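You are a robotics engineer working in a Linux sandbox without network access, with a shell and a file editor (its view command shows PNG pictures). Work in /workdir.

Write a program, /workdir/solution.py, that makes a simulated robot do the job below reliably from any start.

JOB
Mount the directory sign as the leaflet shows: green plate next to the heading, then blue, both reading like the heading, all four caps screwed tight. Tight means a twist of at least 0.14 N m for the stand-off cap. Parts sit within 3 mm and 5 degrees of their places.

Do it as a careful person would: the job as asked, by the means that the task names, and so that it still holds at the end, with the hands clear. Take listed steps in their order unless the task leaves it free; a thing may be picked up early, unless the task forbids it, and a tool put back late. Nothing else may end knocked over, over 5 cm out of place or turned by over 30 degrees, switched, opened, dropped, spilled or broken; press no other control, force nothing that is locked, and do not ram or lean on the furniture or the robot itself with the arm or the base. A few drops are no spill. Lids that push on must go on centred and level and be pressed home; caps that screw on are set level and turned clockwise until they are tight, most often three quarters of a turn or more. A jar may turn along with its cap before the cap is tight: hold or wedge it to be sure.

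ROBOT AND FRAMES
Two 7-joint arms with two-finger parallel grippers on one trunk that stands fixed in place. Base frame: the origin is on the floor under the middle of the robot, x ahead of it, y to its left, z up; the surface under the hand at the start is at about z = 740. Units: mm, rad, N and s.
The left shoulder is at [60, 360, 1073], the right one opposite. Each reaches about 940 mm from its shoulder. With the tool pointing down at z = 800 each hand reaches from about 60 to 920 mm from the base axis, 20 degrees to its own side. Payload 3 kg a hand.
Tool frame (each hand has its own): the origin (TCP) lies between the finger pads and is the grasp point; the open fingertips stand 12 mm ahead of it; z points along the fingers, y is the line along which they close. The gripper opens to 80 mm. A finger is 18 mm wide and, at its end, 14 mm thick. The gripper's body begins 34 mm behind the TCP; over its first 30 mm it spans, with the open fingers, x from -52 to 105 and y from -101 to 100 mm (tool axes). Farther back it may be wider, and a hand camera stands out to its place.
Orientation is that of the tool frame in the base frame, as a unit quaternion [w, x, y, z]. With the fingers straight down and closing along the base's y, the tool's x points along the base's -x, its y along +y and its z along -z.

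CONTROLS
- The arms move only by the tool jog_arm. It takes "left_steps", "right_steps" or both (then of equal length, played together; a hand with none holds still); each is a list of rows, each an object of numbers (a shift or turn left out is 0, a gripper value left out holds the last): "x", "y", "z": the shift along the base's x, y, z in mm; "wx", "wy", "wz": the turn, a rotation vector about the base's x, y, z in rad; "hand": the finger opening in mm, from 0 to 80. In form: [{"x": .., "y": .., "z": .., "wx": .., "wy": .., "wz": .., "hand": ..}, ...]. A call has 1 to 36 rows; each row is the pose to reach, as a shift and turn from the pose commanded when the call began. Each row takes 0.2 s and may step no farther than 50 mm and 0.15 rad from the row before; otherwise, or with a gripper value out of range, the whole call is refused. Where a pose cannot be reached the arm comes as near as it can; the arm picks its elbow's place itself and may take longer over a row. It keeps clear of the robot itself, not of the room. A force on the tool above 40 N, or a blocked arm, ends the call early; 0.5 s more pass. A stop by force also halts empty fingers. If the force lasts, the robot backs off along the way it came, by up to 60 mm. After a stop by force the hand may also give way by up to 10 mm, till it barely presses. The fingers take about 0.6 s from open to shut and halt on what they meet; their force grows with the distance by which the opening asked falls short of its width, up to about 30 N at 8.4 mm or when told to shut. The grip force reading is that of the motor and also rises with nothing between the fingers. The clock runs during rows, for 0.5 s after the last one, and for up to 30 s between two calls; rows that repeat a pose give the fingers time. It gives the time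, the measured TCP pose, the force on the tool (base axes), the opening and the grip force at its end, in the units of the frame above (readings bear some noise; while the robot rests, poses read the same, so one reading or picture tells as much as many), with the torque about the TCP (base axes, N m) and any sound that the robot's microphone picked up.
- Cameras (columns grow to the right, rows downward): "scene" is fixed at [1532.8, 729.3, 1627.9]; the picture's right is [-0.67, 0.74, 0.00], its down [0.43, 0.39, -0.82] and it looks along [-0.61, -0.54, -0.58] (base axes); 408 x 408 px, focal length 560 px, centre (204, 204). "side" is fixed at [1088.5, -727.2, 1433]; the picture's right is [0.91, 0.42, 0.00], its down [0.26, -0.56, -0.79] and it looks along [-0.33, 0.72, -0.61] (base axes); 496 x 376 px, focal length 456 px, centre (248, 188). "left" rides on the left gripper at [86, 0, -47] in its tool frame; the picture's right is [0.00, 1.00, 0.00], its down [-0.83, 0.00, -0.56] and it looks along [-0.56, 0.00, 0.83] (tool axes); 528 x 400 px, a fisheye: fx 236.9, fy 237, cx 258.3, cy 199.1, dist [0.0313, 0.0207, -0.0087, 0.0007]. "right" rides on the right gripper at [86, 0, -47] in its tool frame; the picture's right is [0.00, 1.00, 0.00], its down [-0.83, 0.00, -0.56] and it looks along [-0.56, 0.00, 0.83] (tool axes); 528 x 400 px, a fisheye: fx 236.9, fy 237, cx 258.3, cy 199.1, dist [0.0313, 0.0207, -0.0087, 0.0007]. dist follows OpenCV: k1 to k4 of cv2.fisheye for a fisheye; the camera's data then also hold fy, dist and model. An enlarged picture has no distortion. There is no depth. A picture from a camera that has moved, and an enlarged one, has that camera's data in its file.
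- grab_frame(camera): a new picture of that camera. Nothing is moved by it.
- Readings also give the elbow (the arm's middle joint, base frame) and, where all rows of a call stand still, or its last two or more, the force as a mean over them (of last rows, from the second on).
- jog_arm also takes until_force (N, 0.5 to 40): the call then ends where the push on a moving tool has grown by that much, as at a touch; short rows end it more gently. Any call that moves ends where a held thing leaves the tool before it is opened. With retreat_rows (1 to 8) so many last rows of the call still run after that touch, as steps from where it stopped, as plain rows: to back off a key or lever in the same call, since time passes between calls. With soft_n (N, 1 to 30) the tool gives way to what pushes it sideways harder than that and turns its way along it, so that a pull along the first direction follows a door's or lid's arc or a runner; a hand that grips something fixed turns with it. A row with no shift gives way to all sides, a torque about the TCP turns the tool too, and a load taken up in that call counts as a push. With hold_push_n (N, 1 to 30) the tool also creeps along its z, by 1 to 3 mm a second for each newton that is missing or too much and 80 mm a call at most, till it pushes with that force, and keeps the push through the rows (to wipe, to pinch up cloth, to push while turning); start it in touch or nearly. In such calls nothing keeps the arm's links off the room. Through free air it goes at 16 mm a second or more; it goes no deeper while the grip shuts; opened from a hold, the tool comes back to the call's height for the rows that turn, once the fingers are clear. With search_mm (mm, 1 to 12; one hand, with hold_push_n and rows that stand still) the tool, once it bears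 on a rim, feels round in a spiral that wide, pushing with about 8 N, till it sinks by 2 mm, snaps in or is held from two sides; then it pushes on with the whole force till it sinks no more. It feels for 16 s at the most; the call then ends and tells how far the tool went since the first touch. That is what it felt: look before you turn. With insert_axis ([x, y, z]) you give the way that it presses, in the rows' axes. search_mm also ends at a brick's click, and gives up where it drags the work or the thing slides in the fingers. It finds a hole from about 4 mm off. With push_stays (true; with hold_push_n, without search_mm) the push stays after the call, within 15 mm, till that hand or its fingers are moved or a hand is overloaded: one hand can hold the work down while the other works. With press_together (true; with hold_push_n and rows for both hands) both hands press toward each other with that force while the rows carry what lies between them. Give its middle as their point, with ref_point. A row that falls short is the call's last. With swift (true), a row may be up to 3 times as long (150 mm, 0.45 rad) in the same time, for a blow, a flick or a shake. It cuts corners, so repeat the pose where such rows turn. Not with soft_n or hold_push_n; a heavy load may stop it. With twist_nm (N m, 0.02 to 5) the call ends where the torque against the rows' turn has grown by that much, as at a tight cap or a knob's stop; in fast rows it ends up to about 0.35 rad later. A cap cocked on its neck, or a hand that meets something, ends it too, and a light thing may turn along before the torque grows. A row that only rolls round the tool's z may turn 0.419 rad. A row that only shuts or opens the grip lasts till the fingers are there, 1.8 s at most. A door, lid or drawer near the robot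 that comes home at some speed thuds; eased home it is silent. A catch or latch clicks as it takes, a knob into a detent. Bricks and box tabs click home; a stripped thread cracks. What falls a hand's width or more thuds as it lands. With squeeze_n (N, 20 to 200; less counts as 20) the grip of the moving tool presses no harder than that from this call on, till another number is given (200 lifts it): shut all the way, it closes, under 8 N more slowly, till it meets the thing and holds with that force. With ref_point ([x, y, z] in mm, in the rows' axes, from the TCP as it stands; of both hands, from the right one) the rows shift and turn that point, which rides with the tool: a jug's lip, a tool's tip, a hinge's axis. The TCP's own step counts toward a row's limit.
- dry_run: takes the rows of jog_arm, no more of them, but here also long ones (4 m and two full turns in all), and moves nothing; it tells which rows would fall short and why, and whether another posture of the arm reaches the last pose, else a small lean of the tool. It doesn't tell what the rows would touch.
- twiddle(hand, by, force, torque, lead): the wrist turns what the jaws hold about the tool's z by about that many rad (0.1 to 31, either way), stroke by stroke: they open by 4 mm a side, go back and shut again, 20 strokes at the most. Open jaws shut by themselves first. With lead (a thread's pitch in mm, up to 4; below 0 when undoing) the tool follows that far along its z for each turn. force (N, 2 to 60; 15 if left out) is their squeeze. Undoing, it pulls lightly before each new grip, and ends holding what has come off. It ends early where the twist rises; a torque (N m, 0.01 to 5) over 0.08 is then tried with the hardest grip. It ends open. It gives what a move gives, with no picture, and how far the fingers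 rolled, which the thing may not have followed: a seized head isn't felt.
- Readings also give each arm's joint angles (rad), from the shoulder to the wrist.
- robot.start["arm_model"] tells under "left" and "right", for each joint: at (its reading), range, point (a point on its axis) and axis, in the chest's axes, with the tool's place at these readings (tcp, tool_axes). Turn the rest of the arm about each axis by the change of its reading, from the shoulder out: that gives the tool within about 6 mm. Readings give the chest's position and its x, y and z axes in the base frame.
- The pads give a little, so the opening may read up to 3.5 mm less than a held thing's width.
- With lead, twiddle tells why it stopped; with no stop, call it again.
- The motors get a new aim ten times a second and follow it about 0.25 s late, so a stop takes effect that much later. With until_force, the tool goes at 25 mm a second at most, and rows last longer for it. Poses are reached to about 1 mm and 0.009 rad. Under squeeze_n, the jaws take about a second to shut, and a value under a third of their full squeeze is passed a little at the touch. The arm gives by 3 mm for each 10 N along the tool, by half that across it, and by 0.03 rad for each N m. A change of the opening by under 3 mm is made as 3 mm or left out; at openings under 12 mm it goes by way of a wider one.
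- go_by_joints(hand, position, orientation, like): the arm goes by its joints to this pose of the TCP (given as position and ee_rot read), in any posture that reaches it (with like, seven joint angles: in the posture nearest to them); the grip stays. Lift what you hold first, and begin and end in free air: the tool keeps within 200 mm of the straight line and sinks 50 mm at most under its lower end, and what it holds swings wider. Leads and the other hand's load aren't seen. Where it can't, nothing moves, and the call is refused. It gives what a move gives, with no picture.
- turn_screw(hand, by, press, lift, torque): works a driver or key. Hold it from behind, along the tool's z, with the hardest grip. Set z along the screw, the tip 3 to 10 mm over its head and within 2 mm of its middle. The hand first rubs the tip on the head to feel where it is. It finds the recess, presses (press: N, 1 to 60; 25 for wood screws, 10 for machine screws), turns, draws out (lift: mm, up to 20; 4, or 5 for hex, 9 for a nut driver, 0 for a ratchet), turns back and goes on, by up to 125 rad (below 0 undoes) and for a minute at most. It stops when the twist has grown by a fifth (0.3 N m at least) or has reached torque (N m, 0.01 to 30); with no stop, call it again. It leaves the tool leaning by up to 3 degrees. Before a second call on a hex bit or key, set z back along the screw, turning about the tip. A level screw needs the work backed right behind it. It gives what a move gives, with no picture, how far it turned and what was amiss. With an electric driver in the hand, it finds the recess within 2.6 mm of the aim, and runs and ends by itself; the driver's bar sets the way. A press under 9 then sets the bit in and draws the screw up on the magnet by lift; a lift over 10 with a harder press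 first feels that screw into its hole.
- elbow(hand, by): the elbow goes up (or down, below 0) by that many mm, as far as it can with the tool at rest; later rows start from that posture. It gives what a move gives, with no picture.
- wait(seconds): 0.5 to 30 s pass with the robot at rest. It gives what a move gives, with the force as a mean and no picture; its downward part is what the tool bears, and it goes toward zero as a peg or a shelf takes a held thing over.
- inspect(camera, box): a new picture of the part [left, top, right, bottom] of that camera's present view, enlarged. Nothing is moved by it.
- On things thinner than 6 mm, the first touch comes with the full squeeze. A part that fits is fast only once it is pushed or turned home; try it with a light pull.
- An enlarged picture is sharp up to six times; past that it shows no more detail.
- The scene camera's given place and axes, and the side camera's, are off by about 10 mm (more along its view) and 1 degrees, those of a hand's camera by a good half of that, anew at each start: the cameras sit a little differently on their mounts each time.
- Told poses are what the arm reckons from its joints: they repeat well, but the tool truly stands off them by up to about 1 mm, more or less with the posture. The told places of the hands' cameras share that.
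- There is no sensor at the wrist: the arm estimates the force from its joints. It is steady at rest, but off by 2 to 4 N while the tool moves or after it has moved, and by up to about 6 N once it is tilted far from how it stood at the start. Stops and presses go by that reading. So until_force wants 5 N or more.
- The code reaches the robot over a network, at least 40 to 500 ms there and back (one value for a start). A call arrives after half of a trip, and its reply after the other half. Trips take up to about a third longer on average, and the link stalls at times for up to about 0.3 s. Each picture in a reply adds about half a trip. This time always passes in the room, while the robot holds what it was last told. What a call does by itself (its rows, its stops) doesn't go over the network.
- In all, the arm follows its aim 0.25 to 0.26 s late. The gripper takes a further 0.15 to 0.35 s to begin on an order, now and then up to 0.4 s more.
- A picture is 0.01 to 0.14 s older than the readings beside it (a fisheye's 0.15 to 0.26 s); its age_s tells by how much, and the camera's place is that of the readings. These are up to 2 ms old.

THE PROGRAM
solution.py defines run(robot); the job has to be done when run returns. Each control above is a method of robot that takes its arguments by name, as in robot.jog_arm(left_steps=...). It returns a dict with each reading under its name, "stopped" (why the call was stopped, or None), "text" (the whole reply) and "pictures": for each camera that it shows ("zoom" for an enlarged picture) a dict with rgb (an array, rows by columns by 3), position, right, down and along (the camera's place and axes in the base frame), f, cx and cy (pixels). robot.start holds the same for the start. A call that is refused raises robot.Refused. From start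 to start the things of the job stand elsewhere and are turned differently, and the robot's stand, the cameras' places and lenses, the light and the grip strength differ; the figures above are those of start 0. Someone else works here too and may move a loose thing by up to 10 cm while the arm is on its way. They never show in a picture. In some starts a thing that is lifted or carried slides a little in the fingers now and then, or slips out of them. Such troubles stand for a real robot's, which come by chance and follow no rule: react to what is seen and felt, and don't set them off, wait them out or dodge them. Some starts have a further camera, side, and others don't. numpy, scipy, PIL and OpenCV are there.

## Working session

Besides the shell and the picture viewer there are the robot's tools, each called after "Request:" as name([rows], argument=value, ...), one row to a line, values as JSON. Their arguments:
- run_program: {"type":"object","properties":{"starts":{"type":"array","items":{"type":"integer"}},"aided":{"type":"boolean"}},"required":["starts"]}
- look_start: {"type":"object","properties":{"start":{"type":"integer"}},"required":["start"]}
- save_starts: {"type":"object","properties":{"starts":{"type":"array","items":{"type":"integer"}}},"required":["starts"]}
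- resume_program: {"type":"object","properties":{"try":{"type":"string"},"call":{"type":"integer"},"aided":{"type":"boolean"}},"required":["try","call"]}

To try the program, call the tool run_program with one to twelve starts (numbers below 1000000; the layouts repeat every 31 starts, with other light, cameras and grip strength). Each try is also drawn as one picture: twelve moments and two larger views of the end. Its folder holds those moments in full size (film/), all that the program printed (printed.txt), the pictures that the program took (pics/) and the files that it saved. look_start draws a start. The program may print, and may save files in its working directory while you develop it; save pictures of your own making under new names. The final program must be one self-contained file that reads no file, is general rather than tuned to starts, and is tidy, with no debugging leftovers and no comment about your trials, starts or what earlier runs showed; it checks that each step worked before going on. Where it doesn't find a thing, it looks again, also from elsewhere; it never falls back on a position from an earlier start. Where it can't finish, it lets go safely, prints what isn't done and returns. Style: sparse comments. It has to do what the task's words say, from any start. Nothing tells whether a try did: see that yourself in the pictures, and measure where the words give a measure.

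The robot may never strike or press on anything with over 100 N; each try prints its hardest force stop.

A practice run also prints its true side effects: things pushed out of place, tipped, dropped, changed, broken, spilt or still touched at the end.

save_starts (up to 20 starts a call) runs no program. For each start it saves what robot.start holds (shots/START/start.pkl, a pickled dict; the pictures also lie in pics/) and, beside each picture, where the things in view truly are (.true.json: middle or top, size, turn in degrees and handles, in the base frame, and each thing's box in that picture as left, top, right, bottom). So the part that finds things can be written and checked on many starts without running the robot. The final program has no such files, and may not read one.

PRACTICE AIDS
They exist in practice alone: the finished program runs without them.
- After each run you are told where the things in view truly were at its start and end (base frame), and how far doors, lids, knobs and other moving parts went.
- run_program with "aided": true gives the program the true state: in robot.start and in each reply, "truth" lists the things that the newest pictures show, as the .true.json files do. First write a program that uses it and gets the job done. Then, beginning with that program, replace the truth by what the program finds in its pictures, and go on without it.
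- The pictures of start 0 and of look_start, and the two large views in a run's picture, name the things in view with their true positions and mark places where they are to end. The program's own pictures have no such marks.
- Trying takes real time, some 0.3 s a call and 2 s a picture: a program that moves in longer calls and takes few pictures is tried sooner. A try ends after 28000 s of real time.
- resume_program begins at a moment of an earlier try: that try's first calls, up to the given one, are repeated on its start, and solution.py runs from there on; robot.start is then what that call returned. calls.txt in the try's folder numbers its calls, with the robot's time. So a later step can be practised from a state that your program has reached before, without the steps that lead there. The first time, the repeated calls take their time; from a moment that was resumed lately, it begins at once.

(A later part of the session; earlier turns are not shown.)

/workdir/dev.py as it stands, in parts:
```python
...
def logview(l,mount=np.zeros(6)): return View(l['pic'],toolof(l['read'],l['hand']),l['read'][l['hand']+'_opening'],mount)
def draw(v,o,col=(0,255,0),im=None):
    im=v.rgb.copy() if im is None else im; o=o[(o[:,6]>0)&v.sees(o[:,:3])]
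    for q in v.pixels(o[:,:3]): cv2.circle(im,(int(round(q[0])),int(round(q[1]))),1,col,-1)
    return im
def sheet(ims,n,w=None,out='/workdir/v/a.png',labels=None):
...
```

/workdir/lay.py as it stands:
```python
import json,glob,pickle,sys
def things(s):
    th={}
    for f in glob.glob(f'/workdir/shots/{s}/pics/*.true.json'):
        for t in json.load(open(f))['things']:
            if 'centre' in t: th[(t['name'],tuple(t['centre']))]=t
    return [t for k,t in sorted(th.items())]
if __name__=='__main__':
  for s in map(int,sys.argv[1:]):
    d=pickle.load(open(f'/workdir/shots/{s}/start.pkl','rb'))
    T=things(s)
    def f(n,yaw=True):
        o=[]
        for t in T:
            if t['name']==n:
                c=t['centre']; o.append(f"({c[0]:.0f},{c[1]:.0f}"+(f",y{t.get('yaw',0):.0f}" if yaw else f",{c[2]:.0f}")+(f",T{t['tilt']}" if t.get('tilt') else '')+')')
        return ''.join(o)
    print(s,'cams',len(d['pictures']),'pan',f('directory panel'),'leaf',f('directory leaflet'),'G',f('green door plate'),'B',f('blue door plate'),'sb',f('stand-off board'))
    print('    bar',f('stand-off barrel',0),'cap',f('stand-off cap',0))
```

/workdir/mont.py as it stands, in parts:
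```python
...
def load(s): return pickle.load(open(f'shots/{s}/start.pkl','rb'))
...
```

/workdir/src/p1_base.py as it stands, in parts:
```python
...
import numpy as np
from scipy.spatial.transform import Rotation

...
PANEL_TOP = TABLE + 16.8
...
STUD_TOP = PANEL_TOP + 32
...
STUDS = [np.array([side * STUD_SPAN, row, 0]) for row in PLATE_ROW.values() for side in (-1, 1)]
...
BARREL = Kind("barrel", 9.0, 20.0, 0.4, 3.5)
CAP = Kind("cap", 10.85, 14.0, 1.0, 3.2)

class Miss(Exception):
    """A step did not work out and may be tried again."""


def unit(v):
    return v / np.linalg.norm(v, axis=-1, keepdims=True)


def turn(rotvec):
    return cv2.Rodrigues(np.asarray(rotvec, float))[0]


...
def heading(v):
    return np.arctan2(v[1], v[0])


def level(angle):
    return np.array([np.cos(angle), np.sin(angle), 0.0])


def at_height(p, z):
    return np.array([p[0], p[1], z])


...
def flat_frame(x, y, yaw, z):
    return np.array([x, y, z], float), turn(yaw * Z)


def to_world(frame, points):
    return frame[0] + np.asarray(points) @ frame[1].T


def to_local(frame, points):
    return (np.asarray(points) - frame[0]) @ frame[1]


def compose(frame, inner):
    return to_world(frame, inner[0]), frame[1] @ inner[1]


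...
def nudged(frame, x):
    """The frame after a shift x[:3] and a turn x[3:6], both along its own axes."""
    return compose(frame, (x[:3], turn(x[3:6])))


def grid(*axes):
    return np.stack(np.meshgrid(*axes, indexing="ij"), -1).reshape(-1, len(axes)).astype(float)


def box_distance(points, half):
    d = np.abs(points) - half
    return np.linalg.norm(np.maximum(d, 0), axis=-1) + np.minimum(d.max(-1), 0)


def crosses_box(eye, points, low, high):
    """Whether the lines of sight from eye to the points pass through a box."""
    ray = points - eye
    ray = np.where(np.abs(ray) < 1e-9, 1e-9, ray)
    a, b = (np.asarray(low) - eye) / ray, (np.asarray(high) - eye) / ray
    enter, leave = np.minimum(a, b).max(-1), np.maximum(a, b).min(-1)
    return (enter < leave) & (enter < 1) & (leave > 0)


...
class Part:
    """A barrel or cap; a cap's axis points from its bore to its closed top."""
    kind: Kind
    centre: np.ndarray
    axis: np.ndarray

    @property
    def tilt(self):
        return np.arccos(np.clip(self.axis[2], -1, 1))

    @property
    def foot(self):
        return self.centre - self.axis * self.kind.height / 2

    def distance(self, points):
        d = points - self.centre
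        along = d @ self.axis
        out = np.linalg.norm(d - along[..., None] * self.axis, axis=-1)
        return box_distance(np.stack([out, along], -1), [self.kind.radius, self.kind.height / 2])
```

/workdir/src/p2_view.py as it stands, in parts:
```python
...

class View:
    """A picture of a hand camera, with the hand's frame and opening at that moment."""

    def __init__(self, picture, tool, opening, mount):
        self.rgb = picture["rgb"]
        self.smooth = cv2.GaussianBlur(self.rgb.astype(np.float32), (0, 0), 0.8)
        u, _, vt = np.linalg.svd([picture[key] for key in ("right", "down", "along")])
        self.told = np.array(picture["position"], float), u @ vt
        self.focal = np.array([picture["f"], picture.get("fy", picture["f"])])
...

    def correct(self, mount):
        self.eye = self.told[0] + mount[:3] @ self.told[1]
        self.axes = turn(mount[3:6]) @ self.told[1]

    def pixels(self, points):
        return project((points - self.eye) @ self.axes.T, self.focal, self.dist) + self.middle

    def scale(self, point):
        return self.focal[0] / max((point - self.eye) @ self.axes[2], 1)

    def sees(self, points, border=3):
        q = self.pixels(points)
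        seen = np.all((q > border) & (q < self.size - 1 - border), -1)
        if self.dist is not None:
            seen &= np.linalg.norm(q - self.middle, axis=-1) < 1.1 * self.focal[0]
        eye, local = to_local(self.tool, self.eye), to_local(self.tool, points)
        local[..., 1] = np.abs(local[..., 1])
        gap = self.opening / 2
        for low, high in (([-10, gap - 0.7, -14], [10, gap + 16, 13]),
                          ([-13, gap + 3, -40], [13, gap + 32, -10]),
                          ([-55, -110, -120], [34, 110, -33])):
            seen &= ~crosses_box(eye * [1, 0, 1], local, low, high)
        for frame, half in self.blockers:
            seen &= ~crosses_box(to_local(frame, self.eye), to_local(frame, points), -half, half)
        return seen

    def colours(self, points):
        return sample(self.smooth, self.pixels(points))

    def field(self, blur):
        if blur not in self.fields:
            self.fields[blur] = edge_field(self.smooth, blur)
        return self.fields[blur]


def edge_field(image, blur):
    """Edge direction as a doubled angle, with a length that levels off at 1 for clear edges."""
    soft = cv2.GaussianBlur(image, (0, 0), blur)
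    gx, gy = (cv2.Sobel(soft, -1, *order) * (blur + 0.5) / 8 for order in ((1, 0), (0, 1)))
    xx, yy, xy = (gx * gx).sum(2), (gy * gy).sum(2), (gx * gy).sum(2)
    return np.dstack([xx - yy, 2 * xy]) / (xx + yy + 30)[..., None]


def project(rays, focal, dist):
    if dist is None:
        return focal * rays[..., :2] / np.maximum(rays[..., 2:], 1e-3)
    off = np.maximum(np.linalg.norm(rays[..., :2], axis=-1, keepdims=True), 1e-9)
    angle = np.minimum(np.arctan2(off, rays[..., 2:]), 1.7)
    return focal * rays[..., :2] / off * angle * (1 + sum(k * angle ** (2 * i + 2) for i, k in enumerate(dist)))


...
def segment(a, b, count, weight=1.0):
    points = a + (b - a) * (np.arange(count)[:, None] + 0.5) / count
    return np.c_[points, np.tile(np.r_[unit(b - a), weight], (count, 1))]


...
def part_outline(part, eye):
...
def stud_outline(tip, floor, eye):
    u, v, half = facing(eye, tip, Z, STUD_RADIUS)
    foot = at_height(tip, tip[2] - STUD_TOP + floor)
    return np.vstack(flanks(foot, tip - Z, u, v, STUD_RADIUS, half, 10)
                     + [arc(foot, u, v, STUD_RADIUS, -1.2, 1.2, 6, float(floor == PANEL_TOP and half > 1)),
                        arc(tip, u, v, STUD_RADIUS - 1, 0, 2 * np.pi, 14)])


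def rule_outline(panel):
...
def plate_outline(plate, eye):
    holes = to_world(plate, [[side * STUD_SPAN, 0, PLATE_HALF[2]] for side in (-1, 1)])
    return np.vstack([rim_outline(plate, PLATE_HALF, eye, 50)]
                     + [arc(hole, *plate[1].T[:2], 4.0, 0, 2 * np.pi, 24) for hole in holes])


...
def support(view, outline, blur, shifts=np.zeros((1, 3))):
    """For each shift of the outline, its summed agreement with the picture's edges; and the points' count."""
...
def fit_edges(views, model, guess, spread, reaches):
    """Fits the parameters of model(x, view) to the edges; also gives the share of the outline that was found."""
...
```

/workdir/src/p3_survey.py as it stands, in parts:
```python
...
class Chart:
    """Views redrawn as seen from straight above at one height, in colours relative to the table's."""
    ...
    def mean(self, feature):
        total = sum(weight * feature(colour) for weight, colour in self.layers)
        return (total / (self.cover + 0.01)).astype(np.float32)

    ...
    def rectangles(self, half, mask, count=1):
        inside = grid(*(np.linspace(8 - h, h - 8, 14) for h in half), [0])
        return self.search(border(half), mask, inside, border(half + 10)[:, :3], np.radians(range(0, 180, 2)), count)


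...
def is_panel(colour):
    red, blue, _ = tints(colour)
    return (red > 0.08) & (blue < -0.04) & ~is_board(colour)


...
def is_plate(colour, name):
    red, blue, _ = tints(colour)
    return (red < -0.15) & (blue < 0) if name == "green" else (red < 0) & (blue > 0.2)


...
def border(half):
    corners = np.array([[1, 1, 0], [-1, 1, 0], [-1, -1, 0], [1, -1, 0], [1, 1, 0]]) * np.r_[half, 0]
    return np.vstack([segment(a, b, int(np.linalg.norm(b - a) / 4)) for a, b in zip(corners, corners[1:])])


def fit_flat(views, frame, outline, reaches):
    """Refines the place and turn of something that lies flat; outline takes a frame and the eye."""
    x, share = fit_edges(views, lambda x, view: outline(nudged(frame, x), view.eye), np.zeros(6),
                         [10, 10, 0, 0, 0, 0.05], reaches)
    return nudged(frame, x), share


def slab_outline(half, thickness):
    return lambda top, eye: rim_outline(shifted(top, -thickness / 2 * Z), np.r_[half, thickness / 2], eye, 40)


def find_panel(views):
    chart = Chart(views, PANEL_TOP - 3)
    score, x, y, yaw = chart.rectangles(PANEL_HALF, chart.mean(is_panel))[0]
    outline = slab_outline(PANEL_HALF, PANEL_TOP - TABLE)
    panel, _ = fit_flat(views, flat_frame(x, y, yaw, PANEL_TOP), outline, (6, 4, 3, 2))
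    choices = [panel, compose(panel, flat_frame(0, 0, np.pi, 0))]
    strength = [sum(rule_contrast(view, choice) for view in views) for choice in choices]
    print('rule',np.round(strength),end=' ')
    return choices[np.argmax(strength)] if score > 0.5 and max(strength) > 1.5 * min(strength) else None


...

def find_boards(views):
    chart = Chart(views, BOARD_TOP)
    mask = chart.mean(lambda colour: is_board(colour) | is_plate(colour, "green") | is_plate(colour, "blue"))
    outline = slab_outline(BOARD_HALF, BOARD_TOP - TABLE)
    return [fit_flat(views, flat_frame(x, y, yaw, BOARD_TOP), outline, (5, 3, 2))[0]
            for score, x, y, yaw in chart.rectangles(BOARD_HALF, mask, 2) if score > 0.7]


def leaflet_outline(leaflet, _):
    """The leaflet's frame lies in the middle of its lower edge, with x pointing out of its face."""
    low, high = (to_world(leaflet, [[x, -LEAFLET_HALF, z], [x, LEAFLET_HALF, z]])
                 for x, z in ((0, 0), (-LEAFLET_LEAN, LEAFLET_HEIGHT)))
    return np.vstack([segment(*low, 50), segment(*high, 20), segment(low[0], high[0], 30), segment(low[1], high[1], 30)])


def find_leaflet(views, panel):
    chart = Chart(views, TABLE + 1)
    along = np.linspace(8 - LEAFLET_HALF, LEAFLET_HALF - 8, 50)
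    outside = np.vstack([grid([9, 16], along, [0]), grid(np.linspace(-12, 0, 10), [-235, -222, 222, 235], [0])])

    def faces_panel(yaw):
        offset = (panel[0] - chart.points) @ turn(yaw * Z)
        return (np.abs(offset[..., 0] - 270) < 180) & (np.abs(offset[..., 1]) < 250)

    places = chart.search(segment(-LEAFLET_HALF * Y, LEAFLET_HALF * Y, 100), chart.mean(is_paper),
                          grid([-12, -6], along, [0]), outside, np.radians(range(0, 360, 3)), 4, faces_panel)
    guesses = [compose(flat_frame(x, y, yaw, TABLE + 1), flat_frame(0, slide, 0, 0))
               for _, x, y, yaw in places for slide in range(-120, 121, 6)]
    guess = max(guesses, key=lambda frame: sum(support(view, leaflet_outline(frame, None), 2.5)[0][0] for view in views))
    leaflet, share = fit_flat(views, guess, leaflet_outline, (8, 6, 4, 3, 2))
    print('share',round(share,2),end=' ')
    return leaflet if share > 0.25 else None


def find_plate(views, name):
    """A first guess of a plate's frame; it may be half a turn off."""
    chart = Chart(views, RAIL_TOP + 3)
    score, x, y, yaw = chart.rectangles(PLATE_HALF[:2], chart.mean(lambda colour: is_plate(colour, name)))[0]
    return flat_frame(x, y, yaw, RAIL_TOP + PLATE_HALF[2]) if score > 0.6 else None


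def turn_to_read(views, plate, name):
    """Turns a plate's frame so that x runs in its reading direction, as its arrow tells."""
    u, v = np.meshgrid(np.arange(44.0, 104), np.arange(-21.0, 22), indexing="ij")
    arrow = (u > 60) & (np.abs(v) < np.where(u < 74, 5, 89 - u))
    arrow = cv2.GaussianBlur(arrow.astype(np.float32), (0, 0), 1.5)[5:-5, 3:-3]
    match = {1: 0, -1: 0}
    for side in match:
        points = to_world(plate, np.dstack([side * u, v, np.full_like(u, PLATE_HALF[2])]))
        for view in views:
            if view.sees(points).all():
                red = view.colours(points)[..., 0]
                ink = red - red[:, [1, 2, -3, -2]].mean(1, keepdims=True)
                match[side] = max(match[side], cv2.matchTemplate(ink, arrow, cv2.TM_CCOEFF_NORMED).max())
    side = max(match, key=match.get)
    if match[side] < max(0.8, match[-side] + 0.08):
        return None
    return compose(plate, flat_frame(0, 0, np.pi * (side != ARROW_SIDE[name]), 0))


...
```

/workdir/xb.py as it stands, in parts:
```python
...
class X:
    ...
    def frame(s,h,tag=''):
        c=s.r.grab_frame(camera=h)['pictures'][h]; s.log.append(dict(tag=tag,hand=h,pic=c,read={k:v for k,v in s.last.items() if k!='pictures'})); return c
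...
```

```bash
cd /workdir && python3 - <<'E'
s=open('src/p3_survey.py').read()
a=s.index('def find_panel'); b=s.index('def find_boards')
s=s[:a]+'''def find_panel(views, before):
    """The panel's frame lies in the middle of its face, with y toward the heading."""
    chart = Chart(views, PANEL_TOP - 3)
    mask = chart.mean(lambda colour: is_panel(colour) | is_plate(colour, "green") | is_plate(colour, "blue"))
    score, x, y, yaw = chart.rectangles(PANEL_HALF, mask)[0]
    if score < 0.9:
        raise Miss("the panel is not to be seen")
    outline = slab_outline(PANEL_HALF, PANEL_TOP - TABLE)
    panel, _ = fit_flat(views, flat_frame(x, y, yaw, PANEL_TOP), outline, (6, 4, 3, 2))
    choices = [panel, compose(panel, flat_frame(0, 0, np.pi, 0))]
    if before is not None:
        return max(choices, key=lambda choice: choice[1][:, 0] @ before[1][:, 0])
    lettering = [max(heading_contrast(view, choice) for view in views) for choice in choices]
    if max(lettering) < 1.5 * min(lettering):
        raise Miss("the panel's heading is not to be seen")
    return choices[np.argmax(lettering)]


def heading_contrast(view, panel):
    points = to_world(panel, grid(np.arange(-60, 61, 2), np.arange(66, 87, 2), [0]))
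    return np.ptp(np.quantile(view.colours(points)[:, 1], [0.1, 0.9])) * view.sees(points).all()


'''+s[b:]
s=s.replace('''    print('share',round(share,2),end=' ')
    return leaflet if share > 0.25 else None
''','''    if share < 0.25:
        raise Miss("the leaflet is not to be seen")
    return leaflet
''')
s=s.replace('''    guess = max(guesses, key=lambda frame: sum(support(view, leaflet_outline(frame, None), 2.5)[0][0] for view in views))
''','''    guess = max(guesses, key=lambda frame: sum(support(v, leaflet_outline(frame, v.eye), 2.5)[0][0] for v in views))
''')
s=s.replace('''    return flat_frame(x, y, yaw, RAIL_TOP + PLATE_HALF[2]) if score > 0.6 else None
''','''    if score < 0.7:
        raise Miss(f"the {name} plate is not to be seen")
    return flat_frame(x, y, yaw, RAIL_TOP + PLATE_HALF[2])
''').replace('''match[-side] + 0.08):
        return None
''','''match[-side] + 0.08):
        raise Miss(f"the {name} plate's arrow is not to be seen")
''')
open('src/p3_survey.py','w').write(s)

s=open('src/p2_view.py').read()
a=s.index('class View'); b=s.index('    def correct')
s=s[:a]+'''class Camera:
    """A hand camera at one moment; mount is how it sits off its told place, in its own axes."""

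    def __init__(self, picture, told, tool, opening, mount):
        self.focal = np.array([picture["f"], picture.get("fy", picture["f"])])
        self.middle = np.array([picture["cx"], picture["cy"]]) - 0.5
        self.dist = picture["dist"] if picture.get("model") == "fisheye" else None
        self.size = np.array(picture["rgb"].shape[1::-1])
        self.told, self.tool, self.opening = told, tool, opening
        self.blockers = []
        self.correct(mount)

'''+s[b:]
s=s.replace('''        self.eye = self.told[0] + mount[:3] @ self.told[1]
        self.axes = turn(mount[3:6]) @ self.told[1]
''','''        self.eye, self.axes = nudged(self.told, mount)
''').replace("project((points - self.eye) @ self.axes.T,","project((points - self.eye) @ self.axes,").replace("(point - self.eye) @ self.axes[2], 1)","(point - self.eye) @ self.axes[:, 2], 1)")
s=s.replace('''        return seen

    def colours''','''        return seen


class View(Camera):
    def __init__(self, picture, tool, opening, mount):
        super().__init__(picture, told_frame(picture), tool, opening, mount)
        self.smooth = cv2.GaussianBlur(picture["rgb"].astype(np.float32), (0, 0), 0.8)
        self.fields = {}

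    def colours''')
s=s.replace('''def edge_field(''','''def told_frame(picture):
    u, _, vt = np.linalg.svd([picture[key] for key in ("right", "down", "along")])
    return np.array(picture["position"], float), (u @ vt).T


def edge_field(''',1)
open('src/p2_view.py','w').write(s)
s=open('dev.py').read()
s=s.replace("im=v.rgb.copy()","im=v.smooth.astype('uint8')")
open('dev.py','w').write(s)
E
python3 - <<'E'
import pickle,numpy as np
L=pickle.load(open('/workdir/runs/005_start0/log.pkl','rb'))
for i,l in enumerate(L):
    p=l['pic']; h=l['hand']; print(i,l['tag'],h,p['rgb'].shape,round(p['f']),p['cx'],p['cy'],np.round(p['along'],2),l['read'][h+'_position'],l['read'][h+'_opening'],np.round(l.get('P',0)))
print(L[0]['pic'].keys())
E
grep -n -i "stop\|sound\|heard" runs/00[5-9]*/printed.txt | cut -c1-260 | head -20
```

```text
0 pre left (528, 528, 3) 1391 265.6 258.4 [ 0.49 -0.27 -0.83] [662.2, 267.0, 840.1] 40.0 [662. 267. 762.]
1 at left (528, 528, 3) 1007 260.4 -233.0 [ 0.49 -0.27 -0.83] [661.6, 266.8, 761.6] 40.0 [662. 267. 757.]
2 held left (528, 528, 3) 1073 260.2 -159.4 [ 0.2  -0.52 -0.83] [654.1, 86.4, 809.8] 18.6 [654.  87. 796.]
3 on left (528, 528, 3) 1215 265.4 237.3 [ 0.2  -0.53 -0.83] [653.9, 86.9, 849.5] 29.4 [654.  87. 775.]
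4 pre left (528, 528, 3) 1391 265.6 264.5 [ 0.5  -0.27 -0.83] [524.3, 339.4, 840.0] 39.7 [524. 340. 762.]
5 at left (528, 528, 3) 1015 265.4 -225.9 [ 0.5  -0.27 -0.82] [523.8, 340.1, 762.2] 39.7 [524. 340. 757.]
6 held left (528, 528, 3) 1072 297.0 -154.8 [ 0.2  -0.53 -0.83] [636.5, -128.1, 810.1] 18.6 [ 634. -128.  796.]
7 on left (528, 528, 3) 1216 270.8 248.0 [ 0.21 -0.53 -0.82] [634.8, -128.5, 850.4] 29.4 [ 634. -128.  775.]
8 plate right (528, 528, 3) 345 264.7 397.4 [-0.56 -0.02 -0.83] [676.5, -269.4, 949.9] 80.0 [ 676. -269.  760.]
9 pre right (528, 528, 3) 1390 271.8 270.7 [-0.56 -0.02 -0.83] [675.0, -269.5, 840.8] 76.2 [ 676. -269.  760.]
10 at right (528, 528, 3) 1009 270.4 -228.7 [-0.57 -0.02 -0.82] [676.3, -269.4, 760.3] 76.2 [ 676. -269.  756.]
11 plate right (400, 528, 3) 237 258.3 199.1 [-0.56 -0.02 -0.83] [675.7, -269.3, 839.6] 53.4 0
12 hole right (528, 528, 3) 962 270.6 962.1 [-0.56 -0.02 -0.83] [675.7, -269.3, 839.6] 53.4 [ 762 -266  840]
13 heldplate right (528, 528, 3) 333 269.8 105.8 [-0.56 -0.02 -0.83] [675.7, -269.3, 839.6] 53.4 [ 700 -268  840]
14 plate right (400, 528, 3) 237 258.3 199.1 [ 0.05  0.57 -0.82] [642.1, -43.4, 796.3] 53.4 0
15 hole right (528, 528, 3) 985 281.0 948.2 [ 0.05  0.57 -0.82] [642.1, -43.4, 796.3] 53.4 [ 634. -128.  797.]
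16 on right (528, 528, 3) 373 264.6 330.3 [ 0.05  0.56 -0.83] [642.3, -43.8, 900.5] 64.6 [642. -43. 780.]
17 pre left (528, 528, 3) 1390 271.8 258.4 [ 0.49 -0.27 -0.83] [698.0, 286.0, 839.2] 43.5 [698. 286. 761.]
18 at left (528, 528, 3) 1010 265.2 -228.9 [ 0.49 -0.27 -0.83] [697.6, 285.9, 761.1] 43.5 [698. 286. 756.]
19 heldcap left (528, 528, 3) 1067 265.2 -167.3 [ 0.21 -0.52 -0.83] [654.0, 87.1, 809.2] 21.4 [654.  87. 796.]
20 heldcap left (528, 528, 3) 1046 260.0 -191.3 [ 0.2  -0.53 -0.83] [653.9, 86.2, 799.7] 21.4 [654.  87. 790.]
21 tw left (528, 528, 3) 1072 276.1 -159.2 [-0.46  0.34 -0.82] [652.7, 87.0, 798.0] 34.2 [654.  87. 785.]
22 tw left (528, 528, 3) 1087 281.1 -138.3 [ 0.    0.56 -0.83] [653.6, 89.5, 799.6] 34.2 [654.  87. 785.]
23 tw left (528, 528, 3) 1051 244.4 -183.5 [-0.13 -0.55 -0.82] [653.9, 91.8, 799.3] 33.9 [654.  87. 785.]
24 on left (528, 528, 3) 1215 265.4 248.3 [-0.13 -0.55 -0.82] [654.2, 86.2, 849.8] 33.9 [654.  87. 775.]
25 pre left (528, 528, 3) 1391 265.6 258.4 [ 0.49 -0.27 -0.83] [724.0, 199.9, 839.4] 44.2 [724. 200. 761.]
26 at left (528, 528, 3) 1007 260.4 -233.0 [ 0.49 -0.27 -0.83] [723.7, 199.8, 760.3] 44.2 [724. 200. 756.]
27 heldcap left (528, 528, 3) 1073 265.5 -159.4 [ 0.2  -0.52 -0.83] [634.1, -128.6, 809.9] 21.4 [ 634. -128.  796.]
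28 heldcap left (528, 528, 3) 1069 270.8 -163.2 [ 0.2  -0.52 -0.83] [634.4, -128.6, 803.1] 21.4 [ 634. -128.  790.]
29 tw left (528, 528, 3) 1100 254.9 -121.0 [-0.45  0.33 -0.83] [632.4, -126.2, 801.6] 34.2 [ 634. -128.  785.]
30 tw left (528, 528, 3) 1071 249.9 -159.1 [-0.   -0.55 -0.83] [632.5, -125.9, 800.7] 33.9 [ 634. -128.  785.]
31 tw left (528, 528, 3) 1110 260.0 -107.6 [-0.3   0.49 -0.82] [632.5, -125.7, 803.0] 33.9 [ 634. -128.  785.]
32 on left (528, 528, 3) 1215 254.7 253.7 [-0.3   0.49 -0.82] [634.3, -128.2, 849.9] 33.9 [ 634. -128.  775.]
dict_keys(['position', 'right', 'down', 'along', 'f', 'cx', 'cy', 'age_s', 'rgb'])
runs/005_start0/printed.txt:3:down left 14.4 [653.8, 85.6, 804.5] [-0.003, 0.566, 0.824, -0.002] F [0.4, -0.8, 0.6] T [0.1, -0.04, 0.19] op 18.6 17.7 stopped in row 4 (left hand): the force on the tool changed by as much as was asked; the commanded pose now li
runs/005_start0/printed.txt:4:search left 24.7 [654.9, 85.9, 771.4] [-0.001, 0.565, 0.825, 0.0] F [-1.0, -0.1, 0.5] T [-0.02, -0.22, 0.11] op 18.6 17.8 stopped in row 3 (left hand): it sank and bears again, or is held from two sides; the commanded pose is now 
runs/005_start0/printed.txt:9:stopped in row 3 (left hand): it sank and bears again, or is held from two sides; the commanded pose is now the measured one
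runs/005_start0/printed.txt:13:down left 46.4 [637.0, -128.3, 805.3] [0.0, 0.567, 0.824, 0.0] F [-0.5, 0.4, 0.0] T [0.0, -0.13, 0.19] op 18.6 18.3 stopped in row 4 (left hand): the force on the tool changed by as much as was asked; the commanded pose now lies 
runs/005_start0/printed.txt:14:search left 53.4 [634.1, -128.0, 772.8] [0.001, 0.564, 0.826, 0.0] F [-1.3, -0.5, 3.1] T [0.07, -0.03, 0.25] op 18.6 17.9 stopped in row 3 (left hand): it sank and bears again, or is held from two sides; the commanded pose is now
runs/005_start0/printed.txt:19:stopped in row 3 (left hand): it sank and bears again, or is held from two sides; the commanded pose is now the measured one
runs/005_start0/printed.txt:24:down right 83.8 [642.6, -43.0, 780.0] [0.0, -0.671, 0.741, 0.0] F [-0.3, 0.5, 1.2] T [0.1, -0.1, 0.1] op 53.4 29.2 stopped in row 7 (right hand): the force on the tool changed by as much as was asked; the commanded pose now lies 
runs/005_start0/printed.txt:28:down left 109.2 [653.9, 86.2, 799.7] [0.0, 0.567, 0.824, 0.001] F [0.8, 0.6, 0.3] T [-0.02, -0.1, 0.25] op 21.4 17.7 stopped in row 8 (left hand): the force on the tool changed by as much as was asked; the commanded pose now lies
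runs/005_start0/printed.txt:37:down left 252.4 [634.4, -128.6, 803.1] [0.0, 0.566, 0.825, 0.002] F [0.1, 0.3, 0.6] T [0.02, 0.06, 0.18] op 21.4 17.6 stopped in row 7 (left hand): the force on the tool changed by as much as was asked; the commanded pose now lie
runs/008_start0/printed.txt:5:fwd 121.1 [654.0, 86.2, 798.7] yaw -1.70 F [-0.5, 0.2, 0.9] Tz 0.03 21.4 17.6 [2.967, -3.84] stopped in row 7 (left hand): the torque grew by the amount asked; the ([654.0, 86.0, 791.0], 95.0) [([662.0, -23.0, 764.0], 85.0)]
runs/009_start0/printed.txt:6:fwd [653.3, 85.8, 795.9] 41 [-0.9, -1.8, 0.1] Tz 0.12 21.1 stopped in row 2 (left hand): the torque grew by the amount asked; the ([654.0, 86.0, 789.0], 46.0) ([662.0, -23.0, 764.0], 85.0) []
runs/009_start0/printed.txt:33:undo [653.1, 85.9, 796.4] 132 [1.0, -2.4, 1.1] Tz 0.28 21.4 stopped in row 1 (left hand): the force on the tool passed its limit a ([653.0, 86.0, 789.0], 44.0) ([661.0, -23.0, 765.0], 85.0) []
runs/009_start0/printed.txt:34:undo [653.7, 85.8, 797.8] 132 [0.9, 2.4, -0.1] Tz 0.15 21.1 stopped in row 1 (left hand): the arm was blocked (forearm on somethin ([653.0, 86.0, 790.0], 44.0) ([662.0, -23.0, 765.0], 85.0) []
runs/009_start0/printed.txt:35:undo [654.3, 85.7, 799.2] 132 [0.5, 2.1, -4.8] Tz 0.11 21.1 stopped in row 1 (left hand): the arm was blocked (forearm on somethin ([654.0, 86.0, 791.0], 44.0) ([662.0, -23.0, 766.0], 85.0) []
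runs/009_start0/printed.txt:36:undo [655.4, 85.7, 801.3] 132 [-1.3, 1.3, -5.6] Tz -0.06 21.1 stopped in row 1 (left hand): the arm was blocked (forearm on somethin ([655.0, 86.0, 793.0], 43.0) ([663.0, -23.0, 767.0], 84.0) []
```

```bash
cd /workdir && python3 - <<'E'
s=open('src/p1_base.py').read()
a=s.index('    def distance(self, points):')
s=s[:a]+'''    @property
    def half_height(self):
        return self.kind.height / 2 * abs(self.axis[2]) + self.kind.radius * np.sin(self.tilt)

    def placed(self, frame):
        return Part(self.kind, to_world(frame, self.centre), frame[1] @ self.axis)

    def seen_from(self, frame):
        return Part(self.kind, to_local(frame, self.centre), self.axis @ frame[1])


'''
a=s.index('def box_distance'); b=s.index('def crosses_box')
s=s[:a]+'''def corners(half):
    return grid(*[(-h, h) for h in half])


'''+s[b:]
s=s.replace('''class Miss(Exception):
    """A step did not work out and may be tried again."""
''','''class Miss(Exception):
    """A step did not work out and may be tried again."""


class Stuck(Exception):
    """A step did not work out in several tries."""
''')
open('src/p1_base.py','w').write(s)
s=open('src/p3_survey.py').read()
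s=s.replace('''    corners = np.array([[1, 1, 0], [-1, 1, 0], [-1, -1, 0], [1, -1, 0], [1, 1, 0]]) * np.r_[half, 0]
    return np.vstack([segment(a, b, int(np.linalg.norm(b - a) / 4)) for a, b in zip(corners, corners[1:])])
''','''    ring = np.array([[1, 1, 0], [-1, 1, 0], [-1, -1, 0], [1, -1, 0], [1, 1, 0]]) * np.r_[half, 0]
    return np.vstack([segment(a, b, int(np.linalg.norm(b - a) / 4)) for a, b in zip(ring, ring[1:])])
''')
open('src/p3_survey.py','w').write(s)
E
cat > src/p4_close.py <<'E'
# ---------------------------------------------------------------- measuring from close by

FINE = (10, 7, 5, 4, 3)


def match(view, outline):
    total, count = support(view, outline, 1.5)
    return total[0] / max(count, 20)


def best_shift(view, outline, radius, axes=(X, Y)):
    """The shift within a plane at which the outline agrees best with the picture, and how well."""
    scale = view.scale(outline[:, :3].mean(0))
    step = max(0.7, 1.5 / scale, radius / 15)
    shifts = grid(*[np.arange(-radius, radius + 0.1, step)] * 2) @ np.array(axes)
    total, count = support(view, outline, round(max(0.45 * step * scale, 1)), shifts)
    return shifts[total.argmax()], total.max() / max(count, 20)


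def fit_part(view, part, spread, axes=np.eye(3)):
    def varied(x):
        return Part(part.kind, part.centre + axes @ x[:3], turn(axes @ x[3:]) @ part.axis)

    return varied(fit_edges([view], lambda x, _: part_outline(varied(x), view.eye), np.zeros(6), spread, FINE)[0])


def best_part(view, guesses, radius, spread, axes=np.eye(3), plane=(X, Y)):
    found = []
    for guess in guesses:
        shift, score = best_shift(view, part_outline(guess, view.eye), radius, plane)
        found.append((score, Part(guess.kind, guess.centre + shift, guess.axis)))
    fits = [fit_part(view, part, spread, axes) for _, part in sorted(found, key=lambda f: -f[0])[:6]]
    part = max(fits, key=lambda fit: match(view, part_outline(fit, view.eye)))
    return part if match(view, part_outline(part, view.eye)) > 0.5 else None


def find_part(view, spot, kinds, floor):
    """The barrel or cap that stands, leans or lies near a spot; floor gives the heights under points."""
    ring = [level(angle) for angle in np.radians(range(0, 360, 15))]
    guesses = []
    for kind in kinds:
        axes = [Z] + [unit(Z + 0.4 * way) for way in ring[::3]] + (ring[:12] if kind is BARREL else ring[::2] + [-Z])
        for axis in axes:
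            guess = Part(kind, spot, axis)
            guesses.append(Part(kind, at_height(spot, floor(spot) + guess.half_height), axis))
    part = best_part(view, guesses, 14, [3, 3, 4, 0.2, 0.2, 0.2])
    if part is None:
        return None
    if part.kind is BARREL and part.axis[2] < 0:
        part.axis = -part.axis
    if part.tilt > 0.15:
        return part
    heights = floor(part.centre + 6 * np.array(ring)) + part.kind.height / 2
    height = heights[np.abs(heights - part.centre[2]).argmin()]
    centre = view.eye + (part.centre - view.eye) * (height - view.eye[2]) / (part.centre[2] - view.eye[2])
    return fit_part(view, Part(part.kind, centre, Z), [1, 1, 0, 0, 0, 0])


def find_held(view, expected):
    """The part between the fingers, which may have slid or turned there."""
    axes = view.tool[1]
    guesses = [Part(expected.kind, expected.centre, turn(angle * axes[:, 1]) @ expected.axis)
               for angle in (0, -0.15, 0.15, -0.3, 0.3, -0.5, 0.5)]
    part = best_part(view, guesses, 9, [2, 0.5, 2, 0.01, 0.15, 0.01], axes, axes.T[::2])
    if part is None:
        raise Miss(f"the {expected.kind.name} is not to be seen between the fingers")
    return part


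def find_stud(view, tip, floor):
    shift, _ = best_shift(view, stud_outline(tip, floor, view.eye), 12)
    x, _ = fit_edges([view], lambda x, _: stud_outline(tip + x, floor, view.eye), shift, [1, 1, 0], FINE)
    if match(view, stud_outline(tip + x, floor, view.eye)) < 0.5:
        raise Miss("the stud is not where it was")
    return tip + x


def fit_plate(views, plate, spread, reaches):
    x, share = fit_edges(views, lambda x, view: plate_outline(nudged(plate, x), view.eye), np.zeros(6), spread, reaches)
    return nudged(plate, x) if share > 0.55 else None


def panel_outline(panel, floors, eye):
    tips = to_world(panel, STUDS) + (STUD_TOP - PANEL_TOP) * Z
    return np.vstack([rule_outline(panel)] + [stud_outline(tip, floor, eye) for tip, floor in zip(tips, floors)])


def fit_mount(views, panel, floors):
    """How a camera sits on its mount, from views of the panel with the hand turned different ways."""
    def placed(x, view):
        view.correct(x[:6])
        return nudged(panel, x[6:])

    marks = np.array(STUDS) + 15 * Z
    seen = []
    for view in views:
        shift, score = best_shift(view, panel_outline(panel, floors, view.eye), 18)
        points = to_world(panel, marks) + shift
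        seen.append((view.pixels(points), view.sees(points) * max(score, 0) / view.scale(points.mean(0)) ** 0.5))
    spread = np.array([6, 6, 6, 0.012, 0.012, 0.012, 8, 8, 0.5, 0, 0, 0.03])

    def errors(y):
        return np.concatenate([y] + [((view.pixels(to_world(placed(y * spread, view), marks)) - q) * w[:, None]).ravel()
                                     for view, (q, w) in zip(views, seen)])

    x = least_squares(errors, np.zeros(12), loss="soft_l1").x * spread
    x, share = fit_edges(views, lambda x, view: panel_outline(placed(x, view), floors, view.eye), x, spread,
                         (8, 6, 5, 4, 3, 3))
    if share < 0.5:
        raise Miss("the panel's studs are not to be seen clearly")
    return x[:6], nudged(panel, x[6:] * [1, 1, 0, 1, 1, 1])


E
sed -i 's/^from scipy.spatial.transform import Rotation/from scipy.optimize import least_squares\nfrom scipy.spatial.transform import Rotation/' src/p1_base.py
cat > t5.py <<'E'
from dev import *
import time
L=pickle.load(open('runs/005_start0/log.pkl','rb'))
ims=[]
for i in (0,4,17,25):
    v=logview(L[i]); t=time.time(); P=np.array(L[i]['P'],float)
    p=find_part(v,P,[BARREL,CAP],lambda q:np.full(np.shape(q)[:-1],746.))
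    print(i,p and (p.kind.name,p.centre,p.axis,round(match(v,part_outline(p,v.eye)),2)),round(time.time()-t,1))
    q=fit_part(v,p,[3,3,4,.2,.2,.2]); print('  free',q.centre,q.axis)
    ims.append(draw(v,part_outline(p,v.eye)))
for i,k in((2,BARREL),(6,BARREL),(19,CAP),(27,CAP)):
    v=logview(L[i]); t=time.time(); p=find_held(v,Part(k,np.array([0,0,6.]),-Z).placed(v.tool)); l=p.seen_from(v.tool)
    print(i,l.centre,l.axis,round(match(v,part_outline(p,v.eye)),2),round(time.time()-t,1))
    ims.append(draw(v,part_outline(p,v.eye)))
sheet(ims,4,400)
E
python3 t5.py
```

```text
0 ('cap', array([669.85, 265.6 , 754.46]), array([ 0.01, -0.01, -1.  ]), np.float64(0.58)) 0.3
  free [669.84 265.6  754.47] [ 0.01 -0.01 -1.  ]
4 ('cap', array([531.16, 339.  , 754.92]), array([ 0.  , -0.01, -1.  ]), np.float64(0.61)) 0.3
  free [531.14 339.01 754.96] [ 0.   -0.01 -1.  ]
17 ('cap', array([698.03, 288.68, 758.59]), array([ 0.  , -0.01, -1.  ]), np.float64(0.59)) 0.3
  free [697.89 288.76 758.79] [-0.   -0.01 -1.  ]
25 ('cap', array([724.14, 202.6 , 758.98]), array([ 0.  , -0.02, -1.  ]), np.float64(0.53)) 0.3
  free [723.98 202.69 759.2 ] [-0.   -0.02 -1.  ]Traceback (most recent call last):
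  File "/workdir/t5.py", line 12, in <module>
    v=logview(L[i]); t=time.time(); p=find_held(v,Part(k,np.array([0,0,6.]),-Z).placed(v.tool)); l=p.seen_from(v.tool)
                                      ~~~~~~~~~^^^^^^^^^^^^^^^^^^^^^^^^^^^^^^^^^^^^^^^^^^^^^^^^
  File "sol", line 654, in find_held
dev.Miss: the barrel is not to be seen between the fingers
```

View /workdir/v/a.png

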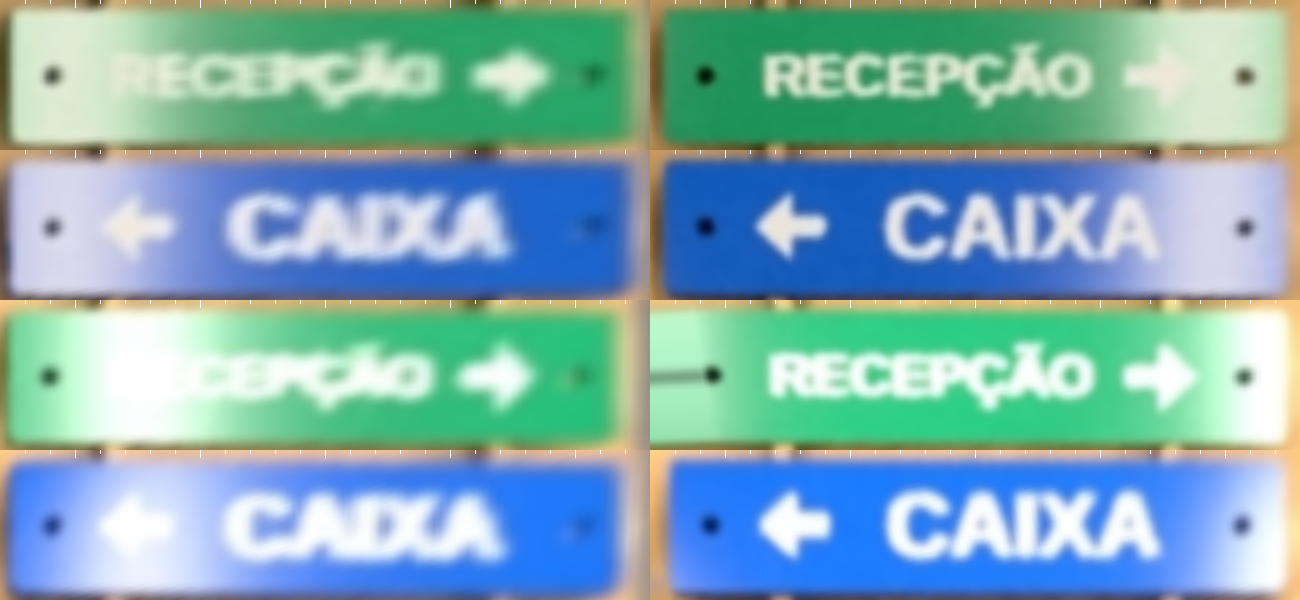

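```bash
cd /workdir && cat > t5.py <<'E'
from dev import *
L=pickle.load(open('runs/005_start0/log.pkl','rb'))
ims=[]
for i,k,z in ((0,BARREL,756),(17,CAP,753),(2,BARREL,0),(19,CAP,0),(3,BARREL,767),(24,CAP,790)):
    v=logview(L[i]); P=at_height(L[i]['P'],z) if z else v.tool[0]-7*Z
    g=Part(k,P,Z); s,sc=best_shift(v,part_outline(g,v.eye),14); p=fit_part(v,Part(k,P+s,Z),[3,3,4,.2,.2,.2])
    print(i,s,sc,p.centre-P,p.axis,match(v,part_outline(p,v.eye)))
    c=v.pixels(p.centre).astype(int); im=draw(v,part_outline(p,v.eye))
    im=cv2.getRectSubPix(im,(330,330),tuple(map(float,c))); ims.append(im)
sheet(ims,3,480)
E
python3 t5.py
```

```text
0 [ 3.73 -0.93  0.  ] 0.3566665960336301 [-1.29  2.38 11.  ] [-0.13  0.15  0.98] 0.5116309073709063
17 [1.87 1.87 0.  ] 0.5700144200916042 [ 2.84  1.07 -3.22] [0.09 0.01 1.  ] 0.43528230177455823
2 [-11.2    0.93   0.  ] 0.16764545886294493 [-10.35   0.89  -0.77] [-0.06 -0.11  0.99] 0.21917872608877262
19 [0.   7.47 0.  ] 0.3395928531057714 [-1.51 12.5   2.88] [ 0.01 -0.05  1.  ] 0.15798374005202007
3 [-1.87 13.07  0.  ] 0.26552338900521866 [-3.89 16.33  6.58] [ 0.06 -0.04  1.  ] 0.290761162679058
24 [0.93 1.87 0.  ] 0.5677725186877857 [ 0.31  0.48 -1.26] [0.04 0.04 1.  ] 0.3884462999638768
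```

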